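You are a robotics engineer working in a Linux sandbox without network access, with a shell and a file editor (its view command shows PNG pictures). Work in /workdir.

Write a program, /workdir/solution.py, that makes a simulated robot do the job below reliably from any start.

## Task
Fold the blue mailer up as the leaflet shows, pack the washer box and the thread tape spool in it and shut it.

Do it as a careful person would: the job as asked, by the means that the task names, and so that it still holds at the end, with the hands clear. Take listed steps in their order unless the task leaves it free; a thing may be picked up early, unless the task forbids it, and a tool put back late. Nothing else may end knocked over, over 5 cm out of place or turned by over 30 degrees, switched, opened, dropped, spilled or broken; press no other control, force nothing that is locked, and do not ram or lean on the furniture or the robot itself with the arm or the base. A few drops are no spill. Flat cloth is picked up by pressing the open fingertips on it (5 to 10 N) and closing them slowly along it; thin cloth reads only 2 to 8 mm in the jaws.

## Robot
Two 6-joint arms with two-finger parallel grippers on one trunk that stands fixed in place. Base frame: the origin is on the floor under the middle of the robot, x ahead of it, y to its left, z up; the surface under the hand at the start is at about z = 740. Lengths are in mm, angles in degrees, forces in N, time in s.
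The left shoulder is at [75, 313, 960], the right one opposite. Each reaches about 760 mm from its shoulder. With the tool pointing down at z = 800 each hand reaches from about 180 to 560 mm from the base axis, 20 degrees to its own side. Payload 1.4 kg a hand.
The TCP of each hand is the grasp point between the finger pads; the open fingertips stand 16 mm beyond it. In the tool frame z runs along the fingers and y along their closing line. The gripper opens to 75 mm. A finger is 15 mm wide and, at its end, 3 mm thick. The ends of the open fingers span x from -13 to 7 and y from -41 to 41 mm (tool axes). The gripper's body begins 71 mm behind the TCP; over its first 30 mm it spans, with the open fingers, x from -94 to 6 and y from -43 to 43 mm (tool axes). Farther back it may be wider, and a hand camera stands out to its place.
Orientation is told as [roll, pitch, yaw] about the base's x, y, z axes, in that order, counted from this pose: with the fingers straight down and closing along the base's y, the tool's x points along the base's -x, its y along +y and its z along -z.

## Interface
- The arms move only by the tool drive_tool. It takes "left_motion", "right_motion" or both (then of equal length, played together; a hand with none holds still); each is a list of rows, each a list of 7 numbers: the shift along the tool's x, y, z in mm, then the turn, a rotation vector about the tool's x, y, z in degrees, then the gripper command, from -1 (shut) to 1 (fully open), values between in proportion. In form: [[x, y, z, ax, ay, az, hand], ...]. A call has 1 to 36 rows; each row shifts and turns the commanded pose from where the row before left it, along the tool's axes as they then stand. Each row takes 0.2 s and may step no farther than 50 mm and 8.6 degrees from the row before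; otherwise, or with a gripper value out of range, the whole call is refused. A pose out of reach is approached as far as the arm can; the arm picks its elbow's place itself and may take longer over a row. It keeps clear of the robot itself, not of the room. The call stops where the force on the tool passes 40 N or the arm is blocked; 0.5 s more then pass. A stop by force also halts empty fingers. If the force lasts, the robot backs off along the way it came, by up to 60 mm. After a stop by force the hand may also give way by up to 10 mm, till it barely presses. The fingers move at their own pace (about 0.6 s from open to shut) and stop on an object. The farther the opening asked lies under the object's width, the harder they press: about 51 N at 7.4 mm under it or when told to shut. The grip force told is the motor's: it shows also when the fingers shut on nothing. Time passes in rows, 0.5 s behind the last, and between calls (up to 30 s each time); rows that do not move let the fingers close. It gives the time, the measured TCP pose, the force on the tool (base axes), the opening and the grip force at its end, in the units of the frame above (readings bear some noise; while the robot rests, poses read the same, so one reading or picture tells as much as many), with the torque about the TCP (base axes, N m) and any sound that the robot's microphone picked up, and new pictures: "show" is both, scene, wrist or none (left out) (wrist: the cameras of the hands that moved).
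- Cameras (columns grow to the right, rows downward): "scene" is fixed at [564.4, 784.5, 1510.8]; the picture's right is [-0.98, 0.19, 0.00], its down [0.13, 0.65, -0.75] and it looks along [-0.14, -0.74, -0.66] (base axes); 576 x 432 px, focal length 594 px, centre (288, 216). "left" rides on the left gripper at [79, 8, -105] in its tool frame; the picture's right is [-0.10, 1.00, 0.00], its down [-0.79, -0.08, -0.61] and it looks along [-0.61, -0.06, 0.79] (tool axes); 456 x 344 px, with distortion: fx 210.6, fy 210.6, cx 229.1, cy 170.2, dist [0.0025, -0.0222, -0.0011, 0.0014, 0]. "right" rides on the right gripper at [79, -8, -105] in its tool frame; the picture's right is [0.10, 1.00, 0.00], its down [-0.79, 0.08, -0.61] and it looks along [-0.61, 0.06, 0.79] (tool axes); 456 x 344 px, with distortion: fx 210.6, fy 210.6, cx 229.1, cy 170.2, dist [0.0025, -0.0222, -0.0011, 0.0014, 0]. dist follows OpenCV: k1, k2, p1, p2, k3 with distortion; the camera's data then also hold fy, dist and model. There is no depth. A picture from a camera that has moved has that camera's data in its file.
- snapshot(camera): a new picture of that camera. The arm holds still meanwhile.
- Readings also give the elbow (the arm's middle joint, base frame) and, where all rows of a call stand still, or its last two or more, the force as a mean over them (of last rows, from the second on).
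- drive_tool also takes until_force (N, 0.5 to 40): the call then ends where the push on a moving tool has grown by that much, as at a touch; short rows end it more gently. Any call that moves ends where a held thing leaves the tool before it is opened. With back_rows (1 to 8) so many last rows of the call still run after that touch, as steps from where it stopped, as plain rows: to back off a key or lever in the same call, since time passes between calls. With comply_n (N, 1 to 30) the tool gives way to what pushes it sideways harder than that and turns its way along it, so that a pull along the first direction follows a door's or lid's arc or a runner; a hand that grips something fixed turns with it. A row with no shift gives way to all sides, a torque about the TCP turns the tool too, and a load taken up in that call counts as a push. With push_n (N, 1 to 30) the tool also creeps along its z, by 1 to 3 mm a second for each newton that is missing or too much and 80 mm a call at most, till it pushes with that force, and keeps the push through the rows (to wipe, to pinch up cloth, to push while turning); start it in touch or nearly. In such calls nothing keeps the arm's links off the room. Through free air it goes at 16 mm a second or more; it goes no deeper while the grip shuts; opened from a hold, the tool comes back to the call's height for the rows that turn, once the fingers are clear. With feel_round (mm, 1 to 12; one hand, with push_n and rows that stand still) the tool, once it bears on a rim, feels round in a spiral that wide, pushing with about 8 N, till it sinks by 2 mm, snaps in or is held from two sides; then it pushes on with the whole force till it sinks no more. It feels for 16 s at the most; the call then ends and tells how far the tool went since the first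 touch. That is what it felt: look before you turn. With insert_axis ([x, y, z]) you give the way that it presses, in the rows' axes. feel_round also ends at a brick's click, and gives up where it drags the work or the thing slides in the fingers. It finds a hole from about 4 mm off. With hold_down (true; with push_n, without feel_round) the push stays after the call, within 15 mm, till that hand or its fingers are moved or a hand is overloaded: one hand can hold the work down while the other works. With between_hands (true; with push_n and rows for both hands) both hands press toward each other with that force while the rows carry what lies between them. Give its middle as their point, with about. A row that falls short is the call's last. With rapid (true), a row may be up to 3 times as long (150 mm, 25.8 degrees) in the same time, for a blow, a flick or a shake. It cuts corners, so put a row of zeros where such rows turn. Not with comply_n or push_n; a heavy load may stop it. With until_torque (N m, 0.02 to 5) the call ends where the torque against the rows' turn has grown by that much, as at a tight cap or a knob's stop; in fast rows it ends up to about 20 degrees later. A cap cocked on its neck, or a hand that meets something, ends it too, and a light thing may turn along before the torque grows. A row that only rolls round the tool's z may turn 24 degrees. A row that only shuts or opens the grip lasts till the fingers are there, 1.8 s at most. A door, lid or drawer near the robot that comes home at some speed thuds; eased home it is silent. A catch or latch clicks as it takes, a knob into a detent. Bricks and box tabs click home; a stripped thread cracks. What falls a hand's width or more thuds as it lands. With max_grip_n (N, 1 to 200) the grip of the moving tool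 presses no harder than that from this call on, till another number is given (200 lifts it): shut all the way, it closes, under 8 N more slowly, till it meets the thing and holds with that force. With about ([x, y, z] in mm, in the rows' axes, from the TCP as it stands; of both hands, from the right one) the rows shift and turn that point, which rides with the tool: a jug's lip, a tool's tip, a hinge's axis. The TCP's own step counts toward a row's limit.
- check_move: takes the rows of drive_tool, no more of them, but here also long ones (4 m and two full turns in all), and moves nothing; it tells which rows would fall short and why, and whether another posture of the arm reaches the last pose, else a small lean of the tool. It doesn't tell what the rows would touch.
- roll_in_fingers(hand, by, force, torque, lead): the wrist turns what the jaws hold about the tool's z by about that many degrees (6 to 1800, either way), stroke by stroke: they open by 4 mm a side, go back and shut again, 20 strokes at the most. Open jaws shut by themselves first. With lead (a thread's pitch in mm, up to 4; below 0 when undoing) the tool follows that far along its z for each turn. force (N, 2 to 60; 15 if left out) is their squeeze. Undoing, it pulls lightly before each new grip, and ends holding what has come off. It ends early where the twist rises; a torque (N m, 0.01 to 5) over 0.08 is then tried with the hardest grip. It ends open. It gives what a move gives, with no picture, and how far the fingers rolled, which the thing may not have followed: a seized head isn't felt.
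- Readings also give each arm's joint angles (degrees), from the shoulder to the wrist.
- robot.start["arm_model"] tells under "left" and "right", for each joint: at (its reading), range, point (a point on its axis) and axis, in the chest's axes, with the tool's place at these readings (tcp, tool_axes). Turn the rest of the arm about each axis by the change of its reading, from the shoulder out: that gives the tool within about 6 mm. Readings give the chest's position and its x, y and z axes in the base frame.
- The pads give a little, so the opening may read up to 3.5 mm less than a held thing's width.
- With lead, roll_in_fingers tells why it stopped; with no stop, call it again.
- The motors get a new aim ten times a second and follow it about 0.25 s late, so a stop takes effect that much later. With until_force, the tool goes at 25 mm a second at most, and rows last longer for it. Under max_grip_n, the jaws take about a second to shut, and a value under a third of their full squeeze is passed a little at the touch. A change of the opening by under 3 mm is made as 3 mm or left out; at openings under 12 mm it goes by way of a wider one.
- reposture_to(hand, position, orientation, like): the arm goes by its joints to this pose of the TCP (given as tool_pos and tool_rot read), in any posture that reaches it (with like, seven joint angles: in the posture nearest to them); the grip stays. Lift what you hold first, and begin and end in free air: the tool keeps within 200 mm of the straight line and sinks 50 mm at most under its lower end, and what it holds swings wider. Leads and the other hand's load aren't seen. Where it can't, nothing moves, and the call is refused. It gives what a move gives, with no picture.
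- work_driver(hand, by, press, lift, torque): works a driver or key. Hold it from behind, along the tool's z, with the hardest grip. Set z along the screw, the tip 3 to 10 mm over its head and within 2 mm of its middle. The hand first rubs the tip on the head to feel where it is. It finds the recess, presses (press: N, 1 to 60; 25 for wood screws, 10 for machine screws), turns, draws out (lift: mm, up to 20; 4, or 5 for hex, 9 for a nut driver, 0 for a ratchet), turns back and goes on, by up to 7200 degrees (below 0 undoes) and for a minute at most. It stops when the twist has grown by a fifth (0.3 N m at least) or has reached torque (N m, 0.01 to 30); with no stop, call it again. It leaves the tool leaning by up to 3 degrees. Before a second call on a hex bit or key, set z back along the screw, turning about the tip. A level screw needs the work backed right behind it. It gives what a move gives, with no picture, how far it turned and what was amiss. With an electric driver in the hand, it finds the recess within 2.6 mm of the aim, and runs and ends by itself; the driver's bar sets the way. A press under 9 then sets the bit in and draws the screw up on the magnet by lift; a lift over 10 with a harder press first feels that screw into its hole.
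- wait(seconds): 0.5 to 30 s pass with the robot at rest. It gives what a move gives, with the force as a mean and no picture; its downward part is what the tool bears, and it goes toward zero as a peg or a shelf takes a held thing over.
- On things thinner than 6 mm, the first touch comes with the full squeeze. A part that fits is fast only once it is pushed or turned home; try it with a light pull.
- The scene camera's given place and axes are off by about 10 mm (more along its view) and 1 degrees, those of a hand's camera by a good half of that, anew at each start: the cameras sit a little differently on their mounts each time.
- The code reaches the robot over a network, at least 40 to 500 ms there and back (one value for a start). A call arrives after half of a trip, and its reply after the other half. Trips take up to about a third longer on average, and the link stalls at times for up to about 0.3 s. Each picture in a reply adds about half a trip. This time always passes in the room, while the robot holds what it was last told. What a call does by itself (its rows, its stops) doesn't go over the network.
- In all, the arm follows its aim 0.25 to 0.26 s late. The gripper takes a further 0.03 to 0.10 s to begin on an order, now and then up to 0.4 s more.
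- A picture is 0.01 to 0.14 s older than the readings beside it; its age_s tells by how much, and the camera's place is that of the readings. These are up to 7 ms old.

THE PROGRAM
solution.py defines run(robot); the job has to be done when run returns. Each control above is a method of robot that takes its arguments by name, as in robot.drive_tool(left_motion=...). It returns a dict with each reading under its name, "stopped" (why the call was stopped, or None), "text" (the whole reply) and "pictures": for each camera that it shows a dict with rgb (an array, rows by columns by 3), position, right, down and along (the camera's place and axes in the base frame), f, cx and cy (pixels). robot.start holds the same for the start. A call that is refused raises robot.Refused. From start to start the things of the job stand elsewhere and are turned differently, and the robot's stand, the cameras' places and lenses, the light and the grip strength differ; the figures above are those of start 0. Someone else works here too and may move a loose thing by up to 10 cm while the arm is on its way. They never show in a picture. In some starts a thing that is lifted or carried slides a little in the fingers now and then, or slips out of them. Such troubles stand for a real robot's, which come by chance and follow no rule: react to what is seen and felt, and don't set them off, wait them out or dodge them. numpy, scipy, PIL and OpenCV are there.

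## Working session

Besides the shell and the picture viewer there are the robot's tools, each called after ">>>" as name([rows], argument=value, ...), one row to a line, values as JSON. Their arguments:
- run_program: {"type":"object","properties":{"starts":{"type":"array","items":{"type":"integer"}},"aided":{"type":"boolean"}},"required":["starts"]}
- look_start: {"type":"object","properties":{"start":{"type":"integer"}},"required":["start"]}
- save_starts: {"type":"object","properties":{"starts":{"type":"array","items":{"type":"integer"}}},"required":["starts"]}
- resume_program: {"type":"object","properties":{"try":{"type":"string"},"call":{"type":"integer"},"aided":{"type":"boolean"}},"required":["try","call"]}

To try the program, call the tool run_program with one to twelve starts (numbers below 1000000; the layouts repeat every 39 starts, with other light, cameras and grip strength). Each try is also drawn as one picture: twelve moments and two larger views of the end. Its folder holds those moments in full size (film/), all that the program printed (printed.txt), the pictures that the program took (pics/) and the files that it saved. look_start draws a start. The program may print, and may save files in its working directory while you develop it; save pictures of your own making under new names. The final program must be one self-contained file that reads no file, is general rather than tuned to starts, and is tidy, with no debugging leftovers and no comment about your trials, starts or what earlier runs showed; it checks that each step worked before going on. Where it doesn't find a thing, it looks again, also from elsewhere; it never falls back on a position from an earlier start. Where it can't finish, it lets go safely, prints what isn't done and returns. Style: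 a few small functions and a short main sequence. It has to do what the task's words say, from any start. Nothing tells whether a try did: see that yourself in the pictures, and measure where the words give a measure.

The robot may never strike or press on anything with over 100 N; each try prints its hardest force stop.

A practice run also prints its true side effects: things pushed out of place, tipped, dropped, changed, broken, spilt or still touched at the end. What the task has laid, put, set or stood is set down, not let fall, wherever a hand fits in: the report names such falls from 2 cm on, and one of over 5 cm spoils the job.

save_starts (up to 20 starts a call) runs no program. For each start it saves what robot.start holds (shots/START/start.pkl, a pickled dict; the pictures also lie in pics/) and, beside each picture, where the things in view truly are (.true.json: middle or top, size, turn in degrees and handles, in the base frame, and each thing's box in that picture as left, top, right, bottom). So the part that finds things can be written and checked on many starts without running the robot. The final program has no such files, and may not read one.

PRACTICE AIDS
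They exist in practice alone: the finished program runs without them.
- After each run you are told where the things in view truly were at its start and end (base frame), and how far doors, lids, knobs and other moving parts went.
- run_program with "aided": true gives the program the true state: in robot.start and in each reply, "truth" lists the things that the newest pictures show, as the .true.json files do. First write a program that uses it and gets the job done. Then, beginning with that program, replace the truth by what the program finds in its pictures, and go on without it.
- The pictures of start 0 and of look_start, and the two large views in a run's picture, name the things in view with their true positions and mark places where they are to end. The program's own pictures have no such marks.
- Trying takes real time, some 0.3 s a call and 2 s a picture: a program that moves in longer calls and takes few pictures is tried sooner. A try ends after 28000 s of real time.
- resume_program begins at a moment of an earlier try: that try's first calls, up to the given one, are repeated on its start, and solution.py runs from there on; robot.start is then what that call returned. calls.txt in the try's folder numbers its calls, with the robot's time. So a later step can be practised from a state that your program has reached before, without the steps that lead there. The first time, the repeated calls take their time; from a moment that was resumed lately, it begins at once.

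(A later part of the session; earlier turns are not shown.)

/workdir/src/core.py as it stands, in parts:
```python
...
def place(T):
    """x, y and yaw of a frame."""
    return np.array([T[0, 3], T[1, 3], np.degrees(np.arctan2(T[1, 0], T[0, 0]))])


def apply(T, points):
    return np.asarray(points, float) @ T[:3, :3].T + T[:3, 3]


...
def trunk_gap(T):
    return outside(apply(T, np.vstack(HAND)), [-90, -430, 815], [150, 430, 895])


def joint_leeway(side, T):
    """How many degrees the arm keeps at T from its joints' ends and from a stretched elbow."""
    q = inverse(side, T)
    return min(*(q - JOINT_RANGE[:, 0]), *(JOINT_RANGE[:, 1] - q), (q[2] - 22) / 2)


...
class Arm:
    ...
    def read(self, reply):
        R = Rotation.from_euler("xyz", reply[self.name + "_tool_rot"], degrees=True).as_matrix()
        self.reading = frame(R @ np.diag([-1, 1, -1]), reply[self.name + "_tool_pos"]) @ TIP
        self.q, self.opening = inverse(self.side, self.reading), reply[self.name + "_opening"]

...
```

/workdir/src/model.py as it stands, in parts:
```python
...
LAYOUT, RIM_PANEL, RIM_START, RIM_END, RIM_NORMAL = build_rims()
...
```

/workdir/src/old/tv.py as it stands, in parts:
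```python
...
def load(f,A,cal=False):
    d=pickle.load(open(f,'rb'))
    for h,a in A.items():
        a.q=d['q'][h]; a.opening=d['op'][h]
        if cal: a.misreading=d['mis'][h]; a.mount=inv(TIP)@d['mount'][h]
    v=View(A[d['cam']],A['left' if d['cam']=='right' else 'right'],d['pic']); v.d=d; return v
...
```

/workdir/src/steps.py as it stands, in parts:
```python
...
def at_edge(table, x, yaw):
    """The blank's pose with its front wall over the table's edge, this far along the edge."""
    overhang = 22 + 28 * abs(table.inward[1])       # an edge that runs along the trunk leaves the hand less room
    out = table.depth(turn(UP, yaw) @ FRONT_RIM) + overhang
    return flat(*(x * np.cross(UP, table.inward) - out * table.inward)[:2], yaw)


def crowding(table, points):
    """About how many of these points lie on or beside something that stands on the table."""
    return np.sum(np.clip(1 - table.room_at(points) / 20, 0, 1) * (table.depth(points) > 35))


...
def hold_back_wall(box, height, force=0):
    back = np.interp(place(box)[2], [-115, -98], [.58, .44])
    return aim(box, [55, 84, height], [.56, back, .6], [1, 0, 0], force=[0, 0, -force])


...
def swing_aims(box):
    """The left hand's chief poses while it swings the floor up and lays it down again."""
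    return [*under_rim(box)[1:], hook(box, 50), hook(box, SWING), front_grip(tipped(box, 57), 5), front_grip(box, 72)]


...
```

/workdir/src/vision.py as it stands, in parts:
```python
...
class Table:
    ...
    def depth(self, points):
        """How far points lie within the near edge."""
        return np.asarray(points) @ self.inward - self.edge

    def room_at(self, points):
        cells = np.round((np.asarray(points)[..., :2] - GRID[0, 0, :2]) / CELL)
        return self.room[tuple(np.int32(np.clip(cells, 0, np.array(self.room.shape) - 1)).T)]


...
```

View /workdir/tmp/a.png

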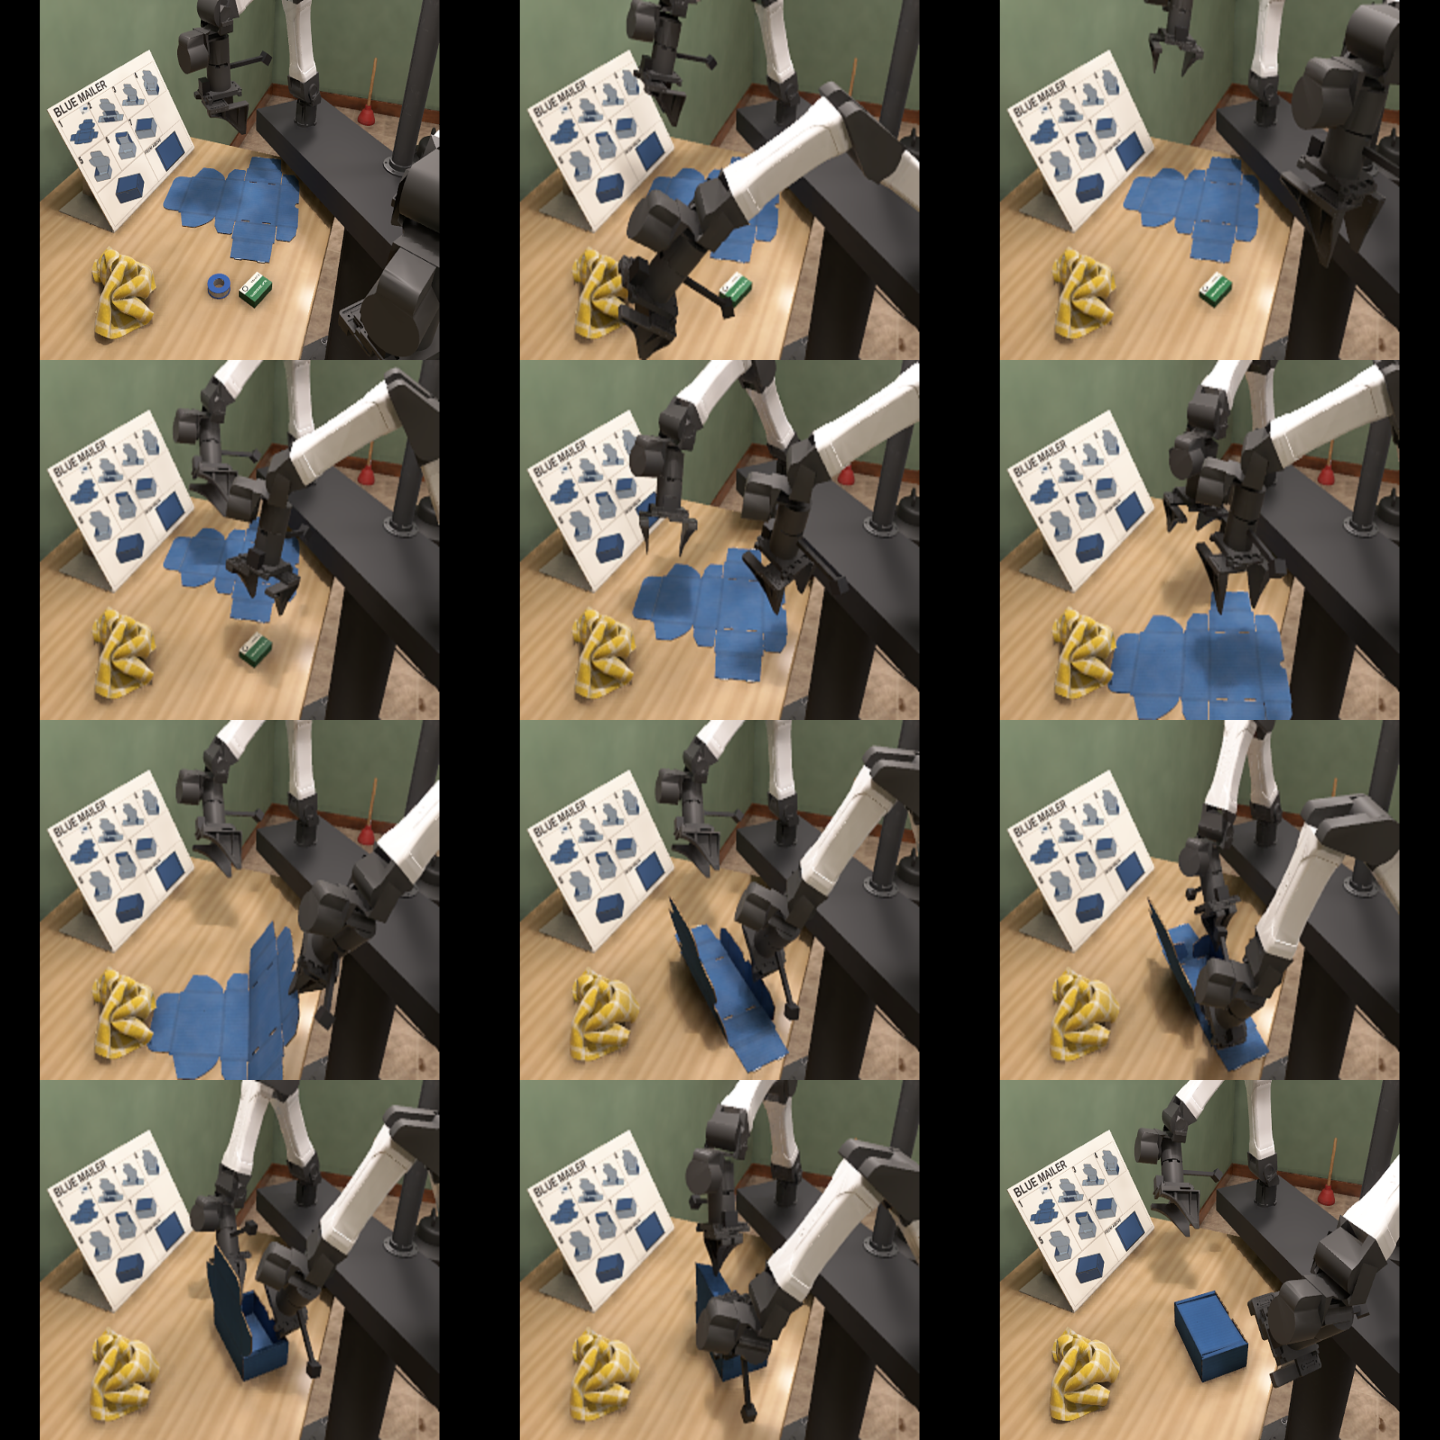

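```bash
cd /workdir/src; cat > t54.py <<'E'
exec(open('tv.py').read())
seen=set()
for d in sorted(glob.glob('/workdir/runs/08[023]_*'))[::-1][int(sys.argv[1])::2]:
    lay=int(d.split('start')[1])%39
    D=load(glob.glob(d+'/st_*_clearS.pkl')[0]); c=D['cell']; table=c.table; t=D['true'].get('yellow dish towel')
    if t is None: continue
    off=place(c.box)[:2]-D['true']['blue mailer']['centre'][:2]
    hull=cv2.convexHull(np.float32(np.array(t['corners']+t['own_corners'])[:,:2]+off))
    def dist(box): return -max(cv2.pointPolygonTest(hull,tuple(map(float,p[:2])),True) for p in apply(box,RIM_START))
    if dist(c.edge_pose)>25: continue
    square = np.degrees(np.arctan2(-table.inward[0], table.inward[1])); R=[]
    for x in range(-100,440,20):
        for dd in range(-28,29,4):
            box=at_edge(table,x,square+dd); rim = apply(box, RIM_START)
            aims = [(-1, each) for each in swing_aims(box)] + [(1, hold_back_wall(box, height)) for height in (5, 60)]
            ease = min(15, *(joint_leeway(side, each.pose) for side, each in aims))
            gap = min(70, rim[RIM_START[:, 1] < 54, 0].min() - 110, *(trunk_gap(each.pose) for _, each in aims))
            R.append((x,dd,ease,gap,crowding(table,rim),table.room_at(rim)[table.depth(rim)>35].min(),box))
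    print(d[-12:],lay,'edge %.0f'%table.edge,'towel',t['centre'])
    for w in (1/3,1,3):
        r=max(R,key=lambda r:r[2]+r[3]/3-abs(r[1])/10-r[4]*w); print('    w%.1f x%d d%d ease %.1f gap %.0f crowd %.1f room %.0f'%(w,*r[:6]),'true %.0f'%dist(r[6]),place(r[6]))
E
(python3 t54.py 0 > ../tmp/o0.txt & python3 t54.py 1 > ../tmp/o1.txt; wait); cat ../tmp/o0.txt ../tmp/o1.txt
```

```text
(no output)
```

```bash
cd /workdir/src; python3 - <<'E'
s=open('t54.py').read()
s=s.replace("t=D['true'].get('yellow dish towel')","t=next((T for f in sorted(glob.glob(d+'/st_*.pkl'))[::3]+glob.glob(d+'/st_*_end.pkl') if (T:=load(f)['true'].get('yellow dish towel'))),None)")
open('t54.py','w').write(s)
E
(python3 t54.py 0 > ../tmp/o0.txt & python3 t54.py 1 > ../tmp/o1.txt; wait); cat ../tmp/o0.txt ../tmp/o1.txt
```

```text
083_start278 5 edge 112 towel [727.0, -8.0, 769.0]
    w0.3 x360 d20 ease 12.4 gap 67 crowd 0.1 room 18 true 14 [ 388.8  125.  -114. ]
    w1.0 x360 d20 ease 12.4 gap 67 crowd 0.1 room 18 true 14 [ 388.8  125.  -114. ]
    w3.0 x360 d20 ease 12.4 gap 67 crowd 0.1 room 18 true 14 [ 388.8  125.  -114. ]
082_start262 28 edge 104 towel [692.0, -43.0, 769.0]
    w0.3 x360 d20 ease 14.4 gap 65 crowd 3.9 room 11 true -12 [ 385.1  124.1 -115. ]
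    w1.0 x340 d20 ease 15.0 gap 55 crowd 0.5 room 14 true -5 [ 370.9  109.9 -115. ]
    w3.0 x340 d20 ease 15.0 gap 55 crowd 0.5 room 14 true -5 [ 370.9  109.9 -115. ]
082_start256 22 edge 96 towel [692.0, -43.0, 769.0]
    w0.3 x340 d20 ease 15.0 gap 53 crowd 2.2 room 13 true -3 [ 367.   109.4 -116. ]
    w1.0 x340 d20 ease 15.0 gap 53 crowd 2.2 room 13 true -3 [ 367.   109.4 -116. ]
    w3.0 x320 d16 ease 15.0 gap 43 crowd 0.0 room 20 true 13 [ 352.    96.2 -120. ]
080_start247 13 edge 112 towel [727.0, -8.0, 769.0]
    w0.3 x360 d20 ease 12.4 gap 67 crowd 0.0 room 26 true 12 [ 388.8  125.  -114. ]
    w1.0 x360 d20 ease 12.4 gap 67 crowd 0.0 room 26 true 12 [ 388.8  125.  -114. ]
    w3.0 x360 d20 ease 12.4 gap 67 crowd 0.0 room 26 true 12 [ 388.8  125.  -114. ]
083_start271 37 edge 108 towel [692.0, -43.0, 769.0]
    w0.3 x360 d20 ease 14.8 gap 70 crowd 5.7 room 8 true -12 [ 389.7  114.7 -116. ]
    w1.0 x340 d20 ease 15.0 gap 59 crowd 1.0 room 16 true -4 [ 375.3  100.8 -116. ]
    w3.0 x320 d16 ease 15.0 gap 52 crowd 0.0 room 22 true 12 [ 360.3   87.6 -120. ]
083_start269 35 edge 104 towel [727.0, -8.0, 769.0]
    w0.3 x360 d20 ease 14.3 gap 68 crowd 0.0 room 26 true 13 [ 386.9  117.6 -116. ]
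    w1.0 x360 d20 ease 14.3 gap 68 crowd 0.0 room 26 true 13 [ 386.9  117.6 -116. ]
    w3.0 x360 d20 ease 14.3 gap 68 crowd 0.0 room 26 true 13 [ 386.9  117.6 -116. ]
082_start261 27 edge 108 towel [692.0, -43.0, 769.0]
    w0.3 x360 d20 ease 14.8 gap 70 crowd 4.3 room 9 true -13 [ 389.7  114.7 -116. ]
    w1.0 x340 d20 ease 15.0 gap 59 crowd 0.4 room 17 true -5 [ 375.3  100.8 -116. ]
    w3.0 x340 d20 ease 15.0 gap 59 crowd 0.4 room 17 true -5 [ 375.3  100.8 -116. ]
082_start239 5 edge 104 towel [727.0, -8.0, 769.0]
    w0.3 x360 d20 ease 14.4 gap 65 crowd 0.0 room 22 true 17 [ 385.1  124.1 -115. ]
    w1.0 x360 d20 ease 14.4 gap 65 crowd 0.0 room 22 true 17 [ 385.1  124.1 -115. ]
    w3.0 x360 d20 ease 14.4 gap 65 crowd 0.0 room 22 true 17 [ 385.1  124.1 -115. ]
080_start248 14 edge 104 towel [727.0, -8.0, 769.0]
    w0.3 x360 d20 ease 14.3 gap 68 crowd 0.0 room 22 true 11 [ 386.9  117.6 -116. ]
    w1.0 x360 d20 ease 14.3 gap 68 crowd 0.0 room 22 true 11 [ 386.9  117.6 -116. ]
    w3.0 x360 d20 ease 14.3 gap 68 crowd 0.0 room 22 true 11 [ 386.9  117.6 -116. ]
080_start246 12 edge 104 towel [727.0, -8.0, 769.0]
    w0.3 x360 d20 ease 14.4 gap 65 crowd 0.1 room 18 true 12 [ 385.1  124.1 -115. ]
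    w1.0 x360 d20 ease 14.4 gap 65 crowd 0.1 room 18 true 12 [ 385.1  124.1 -115. ]
    w3.0 x360 d20 ease 14.4 gap 65 crowd 0.1 room 18 true 12 [ 385.1  124.1 -115. ]
```

```bash
cd /workdir/src; ls ../shots | tr '\n' ' '; cat > t55.py <<'E'
exec(open('tv.py').read())
import json
S={}
for f in glob.glob('/workdir/shots/*/pics/*.true.json'):
    j=json.load(open(f))
    for t in (j if isinstance(j,list) else j.get('things',[])):
        if t['name']=='leaflet': S[int(f.split('/')[3])%39]=t['centre'][:2]+[t['yaw']]
print(len(S))
E={}
for d in sorted(glob.glob('/workdir/runs/0[678]*')):
    f=glob.glob(d+'/st_*_end.pkl')
    if f and (t:=load(f[0])['true'].get('leaflet')): E.setdefault(int(d.split('start')[1])%39,[]).append(t['centre'][:2]+[t['yaw']])
for k in sorted(E):
    a=np.array(E[k]+([S[k]] if k in S else []))
    if np.ptp(a,axis=0).max()>0: print(k,S.get(k),E[k])
E
python3 t55.py
```

```text
0 1 10 11 12 13 14 15 16 17 18 19 2 20 21 22 23 24 25 26 27 28 29 3 30 31 32 33 34 35 36 37 38 4 5 6 7 8 9 1
2 None [[668.0, -298.0, -137.0], [655.0, -288.0, -139.0], [655.0, -288.0, -139.0]]
5 None [[561.0, -407.0, -138.0], [553.0, -400.0, -136.0], [553.0, -400.0, -136.0]]
```

```bash
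cd /workdir/src; cat mk.sh; wc -l core.py model.py vision.py cell.py steps.py; grep -n "def stroke" -A45 steps.py; grep -n "def choose_edge_pose" -A45 cell.py steps.py
```

```text
#!/bin/bash
# mk.sh [experiment.py]: builds solution.py (with the dev harness if an experiment is given)
cd /workdir/src
cat core.py model.py vision.py cell.py steps.py ${1:+dev.py} $1 > ../solution.py
python3 -c "exec(open('../solution.py').read())"
  260 core.py
   77 model.py
  357 vision.py
  132 cell.py
  891 steps.py
 1717 total
121:def stroke(cell, target):
122-    """Presses on the blank with both hands and slides it toward the target."""
123-    points, ways = choose_press_points(cell.table, cell.box, target), {}
124-    for side, (start, end) in points.items():
125-        pull = 3.5 * (end - start) / max(norm(end - start), 10) - 9 * UP
126-        ways[side] = [press(side, start, 70, pace=45), press(side, start, 8), press(side, start, 4, -9 * UP, 10),
127-                      press(side, start, 4, pull), press(side, end, 4, pull, 12), press(side, end, 5, pace=10),
128-                      press(side, end, 30, pace=15), press(side, end - [0, 70 * side, 0], 130, pace=40).opened(75)]
129-    cell.move(ways)
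130-    cell.box = target
131-    cell.see_blank([cell.view(side) for side in NAME])
132-
133-
134-def lies_at_edge(cell):
135-    off = place(inv(cell.edge_pose) @ cell.box)
136-    out = cell.table.inward @ (apply(cell.box, FRONT_RIM) - apply(cell.edge_pose, FRONT_RIM))
137-    return abs(off[0]) < 20 and abs(off[2]) < 5 and abs(out) < 7
138-
139-
140-def slide_to_edge(cell):
141-    for _ in range(20):
142-        along = cell.edge_pose[:3, 3] @ np.cross(UP, cell.table.inward)
143-        cell.edge_pose = at_edge(cell.table, along, place(cell.edge_pose)[2])
144-        if lies_at_edge(cell):
145-            return
146-        stroke(cell, route(cell.box, cell.edge_pose, cell.turning)[0])
147-    raise Trouble("the blank doesn't slide to the table's edge")
148-
149-
150-def measure_arms(cell):
151-    """Learns the arms' errors in the postures of the work."""
152-    cell.see_blank(cell.tour(cell.bench, WORK_VIEWS))
153-
154-
155-# ---------------------------------------------------------------- front and back wall
156-
157-FRONT_RIM, SLOPE, SWING = np.array([-50, -112, 0]), 67, 104      # where the finger hooks, how steeply, how far
158-
159-
160-def walled(box, side, wall, angle):
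161-    """A wall's frame: x along its crease toward this side, y into the box and z up the wall."""
162-    R = [[1, 0, 0], [0, -wall * sin(angle), wall * cos(angle)], [0, cos(angle), sin(angle)]]
163-    return sided(box, side) @ frame(R, [0, wall * HALF_DEPTH, 1.5])
164-
165-
166-def tipped(box, angle):
steps.py:52:def choose_edge_pose(table):
steps.py-53-    """The pose at the edge that leaves the arms the most leeway for swinging the floor up."""
steps.py-54-    def score(box):
steps.py-55-        rim = apply(box, RIM_START)
steps.py-56-        aims = [(-1, each) for each in swing_aims(box)] + [(1, hold_back_wall(box, height)) for height in (5, 60)]
steps.py-57-        ease = min(15, *(joint_leeway(side, each.pose) for side, each in aims))
steps.py-58-        gap = min(70, rim[RIM_START[:, 1] < 54, 0].min() - 110, *(trunk_gap(each.pose) for _, each in aims))
steps.py-59-        return ease + gap / 3 - abs(place(box)[2] - square) / 10 - crowding(table, rim) / 3
steps.py-60-    square = np.degrees(np.arctan2(-table.inward[0], table.inward[1]))
steps.py-61-    return max((at_edge(table, x, square + d) for x in range(-100, 440, 20) for d in range(-28, 29, 4)), key=score)
steps.py-62-
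steps.py-63-
steps.py-64-# ---------------------------------------------------------------- sliding the blank
steps.py-65-
steps.py-66-MIDDLE = frame(p=[0, 50, 0])
steps.py-67-PRESS_POINTS = ((0, -60), (0, 20), (0, 100), (0, 210), (150, 0), (60, 165), (60, -50),
steps.py-68-                (-150, 0), (-60, 165), (-60, -50))
steps.py-69-
steps.py-70-
steps.py-71-def route(box, goal, turning):
steps.py-72-    """The blank's poses after each stroke on its way to the goal. A wide turn is made at the turning place."""
steps.py-73-    here, end, lays = place(box @ MIDDLE), place(goal @ MIDDLE), []
steps.py-74-    while not lays or norm(way) > 1:
steps.py-75-        way = end - here
steps.py-76-        way[2] = (way[2] + 180) % 360 - 180
steps.py-77-        if abs(way[2]) > 30:
steps.py-78-            way[:2] = turning[:2] - here[:2]
steps.py-79-            way[2] *= norm(way[:2]) < 90
steps.py-80-        here = here + way / max(1, norm(way[:2]) / 80, abs(way[2]) / 22)
steps.py-81-        lays.append(flat(*here) @ inv(MIDDLE))
steps.py-82-    return lays
steps.py-83-
steps.py-84-
steps.py-85-def choose_turning_place(table, box, goal):
steps.py-86-    """Where to turn the blank, so that it sweeps nothing away and doesn't hang far over the edge."""
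steps.py-87-    def cost(turning):
steps.py-88-        lays = route(box, goal, turning)
steps.py-89-        rims = np.vstack([apply(lay, RIM_START) for lay in lays])
steps.py-90-        return len(lays) + crowding(table, rims) / 3 + np.sum(table.depth(rims) < -50) / 15
steps.py-91-    middle, along = apply(goal, MIDDLE[:3, 3]), np.cross(UP, table.inward)
steps.py-92-    places = [middle + x * along + y * table.inward for x in range(-200, 41, 40) for y in range(0, 101, 20)]
steps.py-93-    return min(places, key=cost)
steps.py-94-
steps.py-95-
steps.py-96-def press(side, point, height, force=(0, 0, 0), pace=25):
steps.py-97-    """Closed fingertips over a point of the table, leaning back as far as the reach asks."""
```

```bash
cd /workdir/src; mkdir -p ../tmp/bak83; cp core.py model.py vision.py cell.py steps.py ../tmp/bak83/; cat core.py model.py
```

```text
"""Folds a flat mailer up, packs a washer box and a thread tape spool in it, and shuts it.

The hands' cameras find the mailer and the angles of its creases by painting a model of it over their pictures.
Card springs back, so each crease is bent well past square and kept there a while, with one hand holding the box.
STEPS, at the end, lists the job; a step that a look or the grip shows to have failed is tried again.
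Lengths are in mm, angles in degrees, forces in N.
"""
import re
import time
from contextlib import suppress
from copy import copy
from functools import cached_property
from itertools import product

import cv2
import numpy as np
from numpy.linalg import inv, norm
from scipy.spatial.transform import Rotation

TABLE = 740.0
UP = np.array([0, 0, 1.0])


# ---------------------------------------------------------------- geometry

def sin(degrees):
    return np.sin(np.radians(degrees))


def cos(degrees):
    return np.cos(np.radians(degrees))


def unit(v):
    return np.asarray(v, float) / norm(v)


def turn(axis, degrees):
    return cv2.Rodrigues(np.radians(degrees) * np.asarray(axis, float))[0]


def rotvec(R):
    return Rotation.from_matrix(R).as_rotvec(degrees=True)


def frame(R=np.eye(3), p=(0, 0, 0)):
    T = np.eye(4)
    T[:3, :3], T[:3, 3] = R, p
    return T


def twist(v):
    """The frame shifted by v[:3] (mm) and turned by the rotation vector v[3:] (degrees)."""
    return frame(turn(v[3:], 1), v[:3])


def untwist(T):
    return np.r_[T[:3, 3], rotvec(T[:3, :3])]


def yawed(T, degrees):
    return T @ frame(turn(UP, degrees))


def hinge(point, axis, degrees):
    """The turn about an axis through this point."""
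    R = turn(axis, degrees)
    return frame(R, point - R @ point)


def flat(x, y, yaw):
    """A frame that lies on the table."""
    return frame(turn(UP, yaw), [x, y, TABLE])


def place(T):
    """x, y and yaw of a frame."""
    return np.array([T[0, 3], T[1, 3], np.degrees(np.arctan2(T[1, 0], T[0, 0]))])


def apply(T, points):
    return np.asarray(points, float) @ T[:3, :3].T + T[:3, 3]


def tilted(angle):
    """The direction that leans from the vertical toward x by this angle."""
    return np.array([sin(angle), 0, cos(angle)])


def pointing(z, x):
    """The orientation with the fingers along z and the camera's side toward x."""
    z = unit(z)
    x = unit(x - z * np.dot(x, z))
    return np.c_[x, np.cross(z, x), z]


# ---------------------------------------------------------------- arms
# A side, of the robot or of the mailer, is 1 (right) or -1 (left).

NAME = {1: "right", -1: "left"}
JOINT_RANGE = np.array([[-148, 173], [-88, 118], [2, 175], [-88, 88], [2, 178], [-118, 118]], float)
JOINT_STIFFNESS = np.radians([80, 80, 80, 10, 10, 10]) * 1000      # N mm per degree
JOINT_LAG = np.array([.2, .65, .6, .3, .3, .35])                   # degrees that friction holds a joint back
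TIP = frame(p=[0, 0, 16])                                          # the fingertips' frame in the tool's


def shoulder(side):
    return np.array([60, -300 * side, 960.])


def forward(side, q):
    """The fingertip frame at the joint angles q, and its Jacobian (mm and radians per radian)."""
    chain = (([0, 0, side], q[0], [20, 0, 0]), ([0, 1, 0], q[1], [0, 0, 264]),
             ([0, 1, 0], q[2] - 90, [245, 0, 60]), ([0, 1, 0], q[3], [74, 0, 0]),
             ([0, 0, -side], q[4] - 90, [0, 0, 0]), ([side, 0, 0], q[5], [182.3, 0, -44]))
    R, p, axes, points = np.eye(3), shoulder(side), [], []
    for axis, angle, link in chain:
        axes.append(R @ axis)
        points.append(p)
        R = R @ turn(axis, angle)
        p = p + R @ link
    return frame(R @ [[0, 0, 1], [0, 1, 0], [-1, 0, 0]], p), np.c_[np.cross(axes, p - np.array(points)), axes].T


def inverse(side, T, stretch=1):
    """The joint angles that put the fingertip frame at T, or near it if the elbow's cosine would exceed stretch."""
    w, fore = apply(T, [-44, 0, -182.3]) - shoulder(side), np.hypot(245, 60)
    heading = np.degrees(np.arctan2(w[1], w[0]))
    R = turn(UP, -heading) @ T[:3, :3]
    pitch = 90 - np.degrees(np.arctan2(R[0, 2], -R[2, 2]))
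    swing = np.degrees(np.arcsin(R[1, 2]))
    R = (turn([0, 1, 0], pitch) @ turn(UP, swing)).T @ R
    r, z = np.hypot(w[0], w[1]) - 20 - 74 * cos(pitch), w[2] + 74 * sin(pitch)
    bend = np.arccos(np.clip((r * r + z * z - 264 ** 2 - fore ** 2) / (2 * 264 * fore), -1, stretch))
    lean = np.degrees(np.arctan2(r, z) - np.arctan2(fore * np.sin(bend), 264 + fore * np.cos(bend)))
    elbow = np.degrees(bend + np.arctan2(60, 245))
    return np.array([side * heading, lean, elbow, pitch - lean - elbow + 90, 90 - side * swing,
                     side * np.degrees(np.arctan2(R[2, 1], R[1, 1]))])


FINGER = np.array([[0, 2, 8, 16, 26, 36, 46, 56, 87],              # from the tip: distance, thickness, width
                   [3, 3.4, 4.5, 5.9, 7.6, 11.6, 15.8, 20, 27], [10, 12, 18, 26, 35, 43, 52, 60, 78]]).T


def finger_parts(gap):
    """The fingers as convex sets of points in the fingertip frame."""
    sections = np.array([[[6, gap / 2, -d], [6, gap / 2 + thick, -d], [6 - wide, gap / 2 + d / 22, -d]]
                         for d, thick, wide in FINGER])
    return [sections[i:i + 2].reshape(-1, 3) * [1, s, 1] for i in range(len(FINGER) - 1) for s in (1, -1)]


BLOCKS = np.array([[[-94, -43, -117], [6, 43, -87]], [[-76, -30, -240], [-12, 30, -117]],      # palm, wrist, camera,
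                   [[60, -18, -146], [100, 18, -110]], [[-20, -44, -16], [6, 44, 0]],          # open fingers
                   [[-45, -53, -46], [6, 53, -16]], [[-72, -60, -87], [6, 60, -46]]])
HAND = [np.array(list(product(*np.linspace(low, high, 3).T))) for low, high in BLOCKS[:3]]


def outside(points, low, high):
    """How far the nearest of these points lies outside a block."""
    return norm(points - np.clip(points, low, high), axis=1).min()


def trunk_gap(T):
    return outside(apply(T, np.vstack(HAND)), [-90, -430, 815], [150, 430, 895])


def joint_leeway(side, T):
    """How many degrees the arm keeps at T from its joints' ends and from a stretched elbow."""
    q = inverse(side, T)
    return min(*(q - JOINT_RANGE[:, 0]), *(JOINT_RANGE[:, 1] - q), (q[2] - 22) / 2)


def leeway(side, T):
    return min(joint_leeway(side, T), trunk_gap(T) / 2 - 20)


def clearance(T, points):
    """How far the open hand at T keeps from these points."""
    return min(outside(apply(inv(T), points), *block) for block in BLOCKS)


def camera_frame(picture):
    return frame(np.c_[picture["right"], picture["down"], picture["along"]], picture["position"])


class Aim:
    """Where the fingertips are to be, how far open, and the force and torque (N mm) that they are to exert."""

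    def __init__(self, pose, gap, load=np.zeros(6), pace=30):
        self.pose, self.gap, self.load, self.pace = pose, gap, load, pace

    def shifted(self, by, pace=35):
        return Aim(frame(p=by) @ self.pose, self.gap, pace=pace)

    def backed(self, distance, pace=35):
        return self.shifted(-distance * self.pose[:3, 2], pace)

    def opened(self, gap):
        return Aim(self.pose, gap, pace=self.pace)


def aim(F, point, wrist, camera, gap=0, other=None, force=(0, 0, 0), torque=(0, 0, 0), pace=20):
    """An aim told in the frame F, which may be mirrored, by the directions in which wrist and camera lie.
    The point is between the fingertips or, given the direction of the other finger, at one of them."""
    A = F[:3, :3]
    R, point = pointing(-A @ wrist, A @ camera), apply(F, point)
    if other is not None:
        point = point + R[:, 1] * np.sign(R[:, 1] @ A @ other) * gap / 2
    return Aim(frame(R, point), gap, np.r_[A @ force, np.linalg.det(A) * A @ torque], pace)


class Arm:
    """Turns aims into rows, making up for the joints' misreading, friction and softness."""

    def __init__(self, side, reply):
        self.side, self.name, self.errors, self.lead, self.cast = side, NAME[side], np.zeros(15), np.zeros(6), .31
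        self.read(reply)
        self.restart(min(self.opening, 75))
        self.mount = self.told_mount = inv(self.reading) @ camera_frame(reply["pictures"][self.name])

    def read(self, reply):
        R = Rotation.from_euler("xyz", reply[self.name + "_tool_rot"], degrees=True).as_matrix()
        self.reading = frame(R @ np.diag([-1, 1, -1]), reply[self.name + "_tool_pos"]) @ TIP
        self.q, self.opening = inverse(self.side, self.reading), reply[self.name + "_opening"]

    def restart(self, gap, lead=0):
        """Goes on from where the arm is, which is commanded to be so far ahead."""
        self.command, self.wanted, self.aim = forward(self.side, self.q + lead)[0], self.q, Aim(self.pose(), gap)

    def stand(self):
        """How the whole arm truly stands off its place."""
        return frame(p=shoulder(self.side)) @ twist(self.errors[6:12]) @ frame(p=-shoulder(self.side))

    def pose(self, q=None):
        return self.stand() @ forward(self.side, (self.q if q is None else q) + self.errors[:6])[0]

    def joints(self, pose):
        q = inverse(self.side, inv(self.stand()) @ pose, cos(10)) - self.errors[:6]
        return np.clip(q, *(JOINT_RANGE + [1, -1]).T)

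    def count(self, aim):
        """How many rows the way to this aim takes."""
        way = inv(self.pose(self.wanted)) @ aim.pose
        turned = max(norm(rotvec(way[:3, :3])), *abs(self.joints(aim.pose) - self.wanted)[4:])
        return int(max(norm(way[:3, 3]) / aim.pace, turned / min(7, aim.pace / 2),
                       norm(aim.load[:3] - self.aim.load[:3]) / 3)) + 1

    def rows(self, aim, count):
        """So many rows that lead the joints, the load and the gap evenly to this aim."""
        start, end = np.r_[self.wanted, self.aim.load, self.aim.gap], np.r_[self.joints(aim.pose), aim.load, aim.gap]
        rows = []
        for q, load, gap in (np.split(v, [6, 12]) for v in np.linspace(start, end, count + 1)[1:]):
            self.lead = np.clip(self.lead + 4 * (q - self.wanted), -JOINT_LAG, JOINT_LAG)
            strain = forward(self.side, q)[1].T @ load / JOINT_STIFFNESS
            step = untwist(TIP @ inv(self.command) @ forward(self.side, q + self.lead + strain)[0] @ inv(TIP))
            step /= max(1, norm(step[:3]) / 49, norm(step[3:]) / 8.5)
            self.command, self.wanted = self.command @ inv(TIP) @ twist(step) @ TIP, q
            rows.append(np.r_[step, np.clip(gap / 37.5 - 1, -1, 1)].tolist())
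        self.aim = aim
        return rows


# ---------------------------------------------------------------- the mailer
# Its frame lies under the middle of the floor panel, with x to the right and y toward the lid.
# A wall is 1 (back) or -1 (front).

THICK, HALF_WIDTH, HALF_DEPTH, HEIGHT, LID_DEPTH = 3.0, 88.2, 53.9, 58.0, 104.7
WALL = {1: "back", -1: "front"}


def mirrored(points):
    return [(-x, y) for x, y in points[::-1]]


def build_panels():
    """name -> (parent, point on the crease, crease axis, outline), in the flat blank's frame.
    The floor's own angle tells how far it is swung up from the table about the back crease."""
    panels = {"floor": (None, (0, 53.9), (-1, 0), [(88.2, -53.9), (88.2, 53.9), (-88.2, 53.9), (-88.2, -53.9)])}
    across = {
        "front": ("floor", -53.9, [(0.1, -100.9), (5.5, -102.4), (9.5, -106.4), (11, -111.9), (85, -111.9),
                                   (85, -53.9)]),
        "back": ("floor", 53.9, [(85, 53.9), (85, 111.9)]),
        "lid": ("back", 111.9, [(77, 111.9), (77, 216.6)]),
        "flap": ("lid", 216.6, [(73, 216.6), (73, 244), (71, 254), (65.4, 262.4), (57, 268), (47, 270)]),
    }
    ear = [(85, 57.5), (131, 57.5), (134.6, 61), (134.6, 94), (110, 108), (85, 110)]
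    sides = {
        "outer": ("floor", 88.2, [(88.2, -54.5), (146.2, -54.5), (146.2, 54.5), (88.2, 54.5)]),
        "top": ("outer", 146.2, [(146.2, -51), (153.2, -51), (153.2, 51), (146.2, 51)]),
        "inner": ("top", 153.2, [(153.2, -51), (208, -48), (208, 48), (153.2, 51)]),
        "front ear": ("front", 85, [(x, -y) for x, y in ear[::-1]]),
        "back ear": ("back", 85, ear),
        "wing": ("lid", 77, [(77, 114), (87, 117), (97, 123), (108, 133), (118, 146), (126, 160), (126, 193),
                             (77, 210)]),
    }
    for name, (parent, y, half) in across.items():
        panels[name] = parent, (0, y), (np.sign(y), 0), half + mirrored(half)
    for side, (name, (parent, x, outline)) in product(NAME, sides.items()):
        panels[named(side, name)] = (named(side, parent) if parent in sides else parent, (side * x, 0),
                                     (0, -side), outline if side > 0 else mirrored(outline))
    return panels


def named(side, part):
    return f"{NAME[side]} {part}"


def panel_at(points):
    """Which panel, counted from 1, lies at these points of the flat blank."""
    i = np.clip(np.nan_to_num(points[..., :2]) * 2 + 600, 0, 1199).round().astype(int)
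    return LAYOUT[i[..., 1], i[..., 0]]


def build_rims():
    """The panels' outlines in short pieces: each piece's panel, its two ends and its outward normal."""
    layout, pieces = np.zeros((1200, 1200), np.uint8), []
    for index, (*_, outline) in enumerate(PANELS.values()):
        corners = np.c_[outline, np.zeros(len(outline))]
        cv2.fillPoly(layout, [np.int32(corners[:, :2] * 2 + 600.5)], index + 1)
        for a, b in zip(corners, np.roll(corners, -1, 0)):
            line = np.linspace(a, b, int(norm(b - a) / 9) + 2)
            pieces += [(index, p, q, np.cross(unit(b - a), UP)) for p, q in zip(line, line[1:])]
    return layout, *map(np.array, zip(*pieces))


PANELS = build_panels()
LAYOUT, RIM_PANEL, RIM_START, RIM_END, RIM_NORMAL = build_rims()
RIM_CORNERS = np.stack([RIM_START, RIM_END, RIM_END + THICK * UP, RIM_START + THICK * UP], 1)
RIM_IS_CUT = panel_at((RIM_START + RIM_END) / 2 + RIM_NORMAL) == 0


def panel_frames(angles):
    """Where each panel's flat coordinates lie in the mailer's frame, at these crease angles."""
    frames = {None: np.eye(4)}
    for name, (parent, point, axis, _) in PANELS.items():
        frames[name] = frames[parent] @ hinge([*point, THICK / 2], [*axis, 0], angles.get(name, 0))
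    return np.array([frames[name] for name in PANELS])
```

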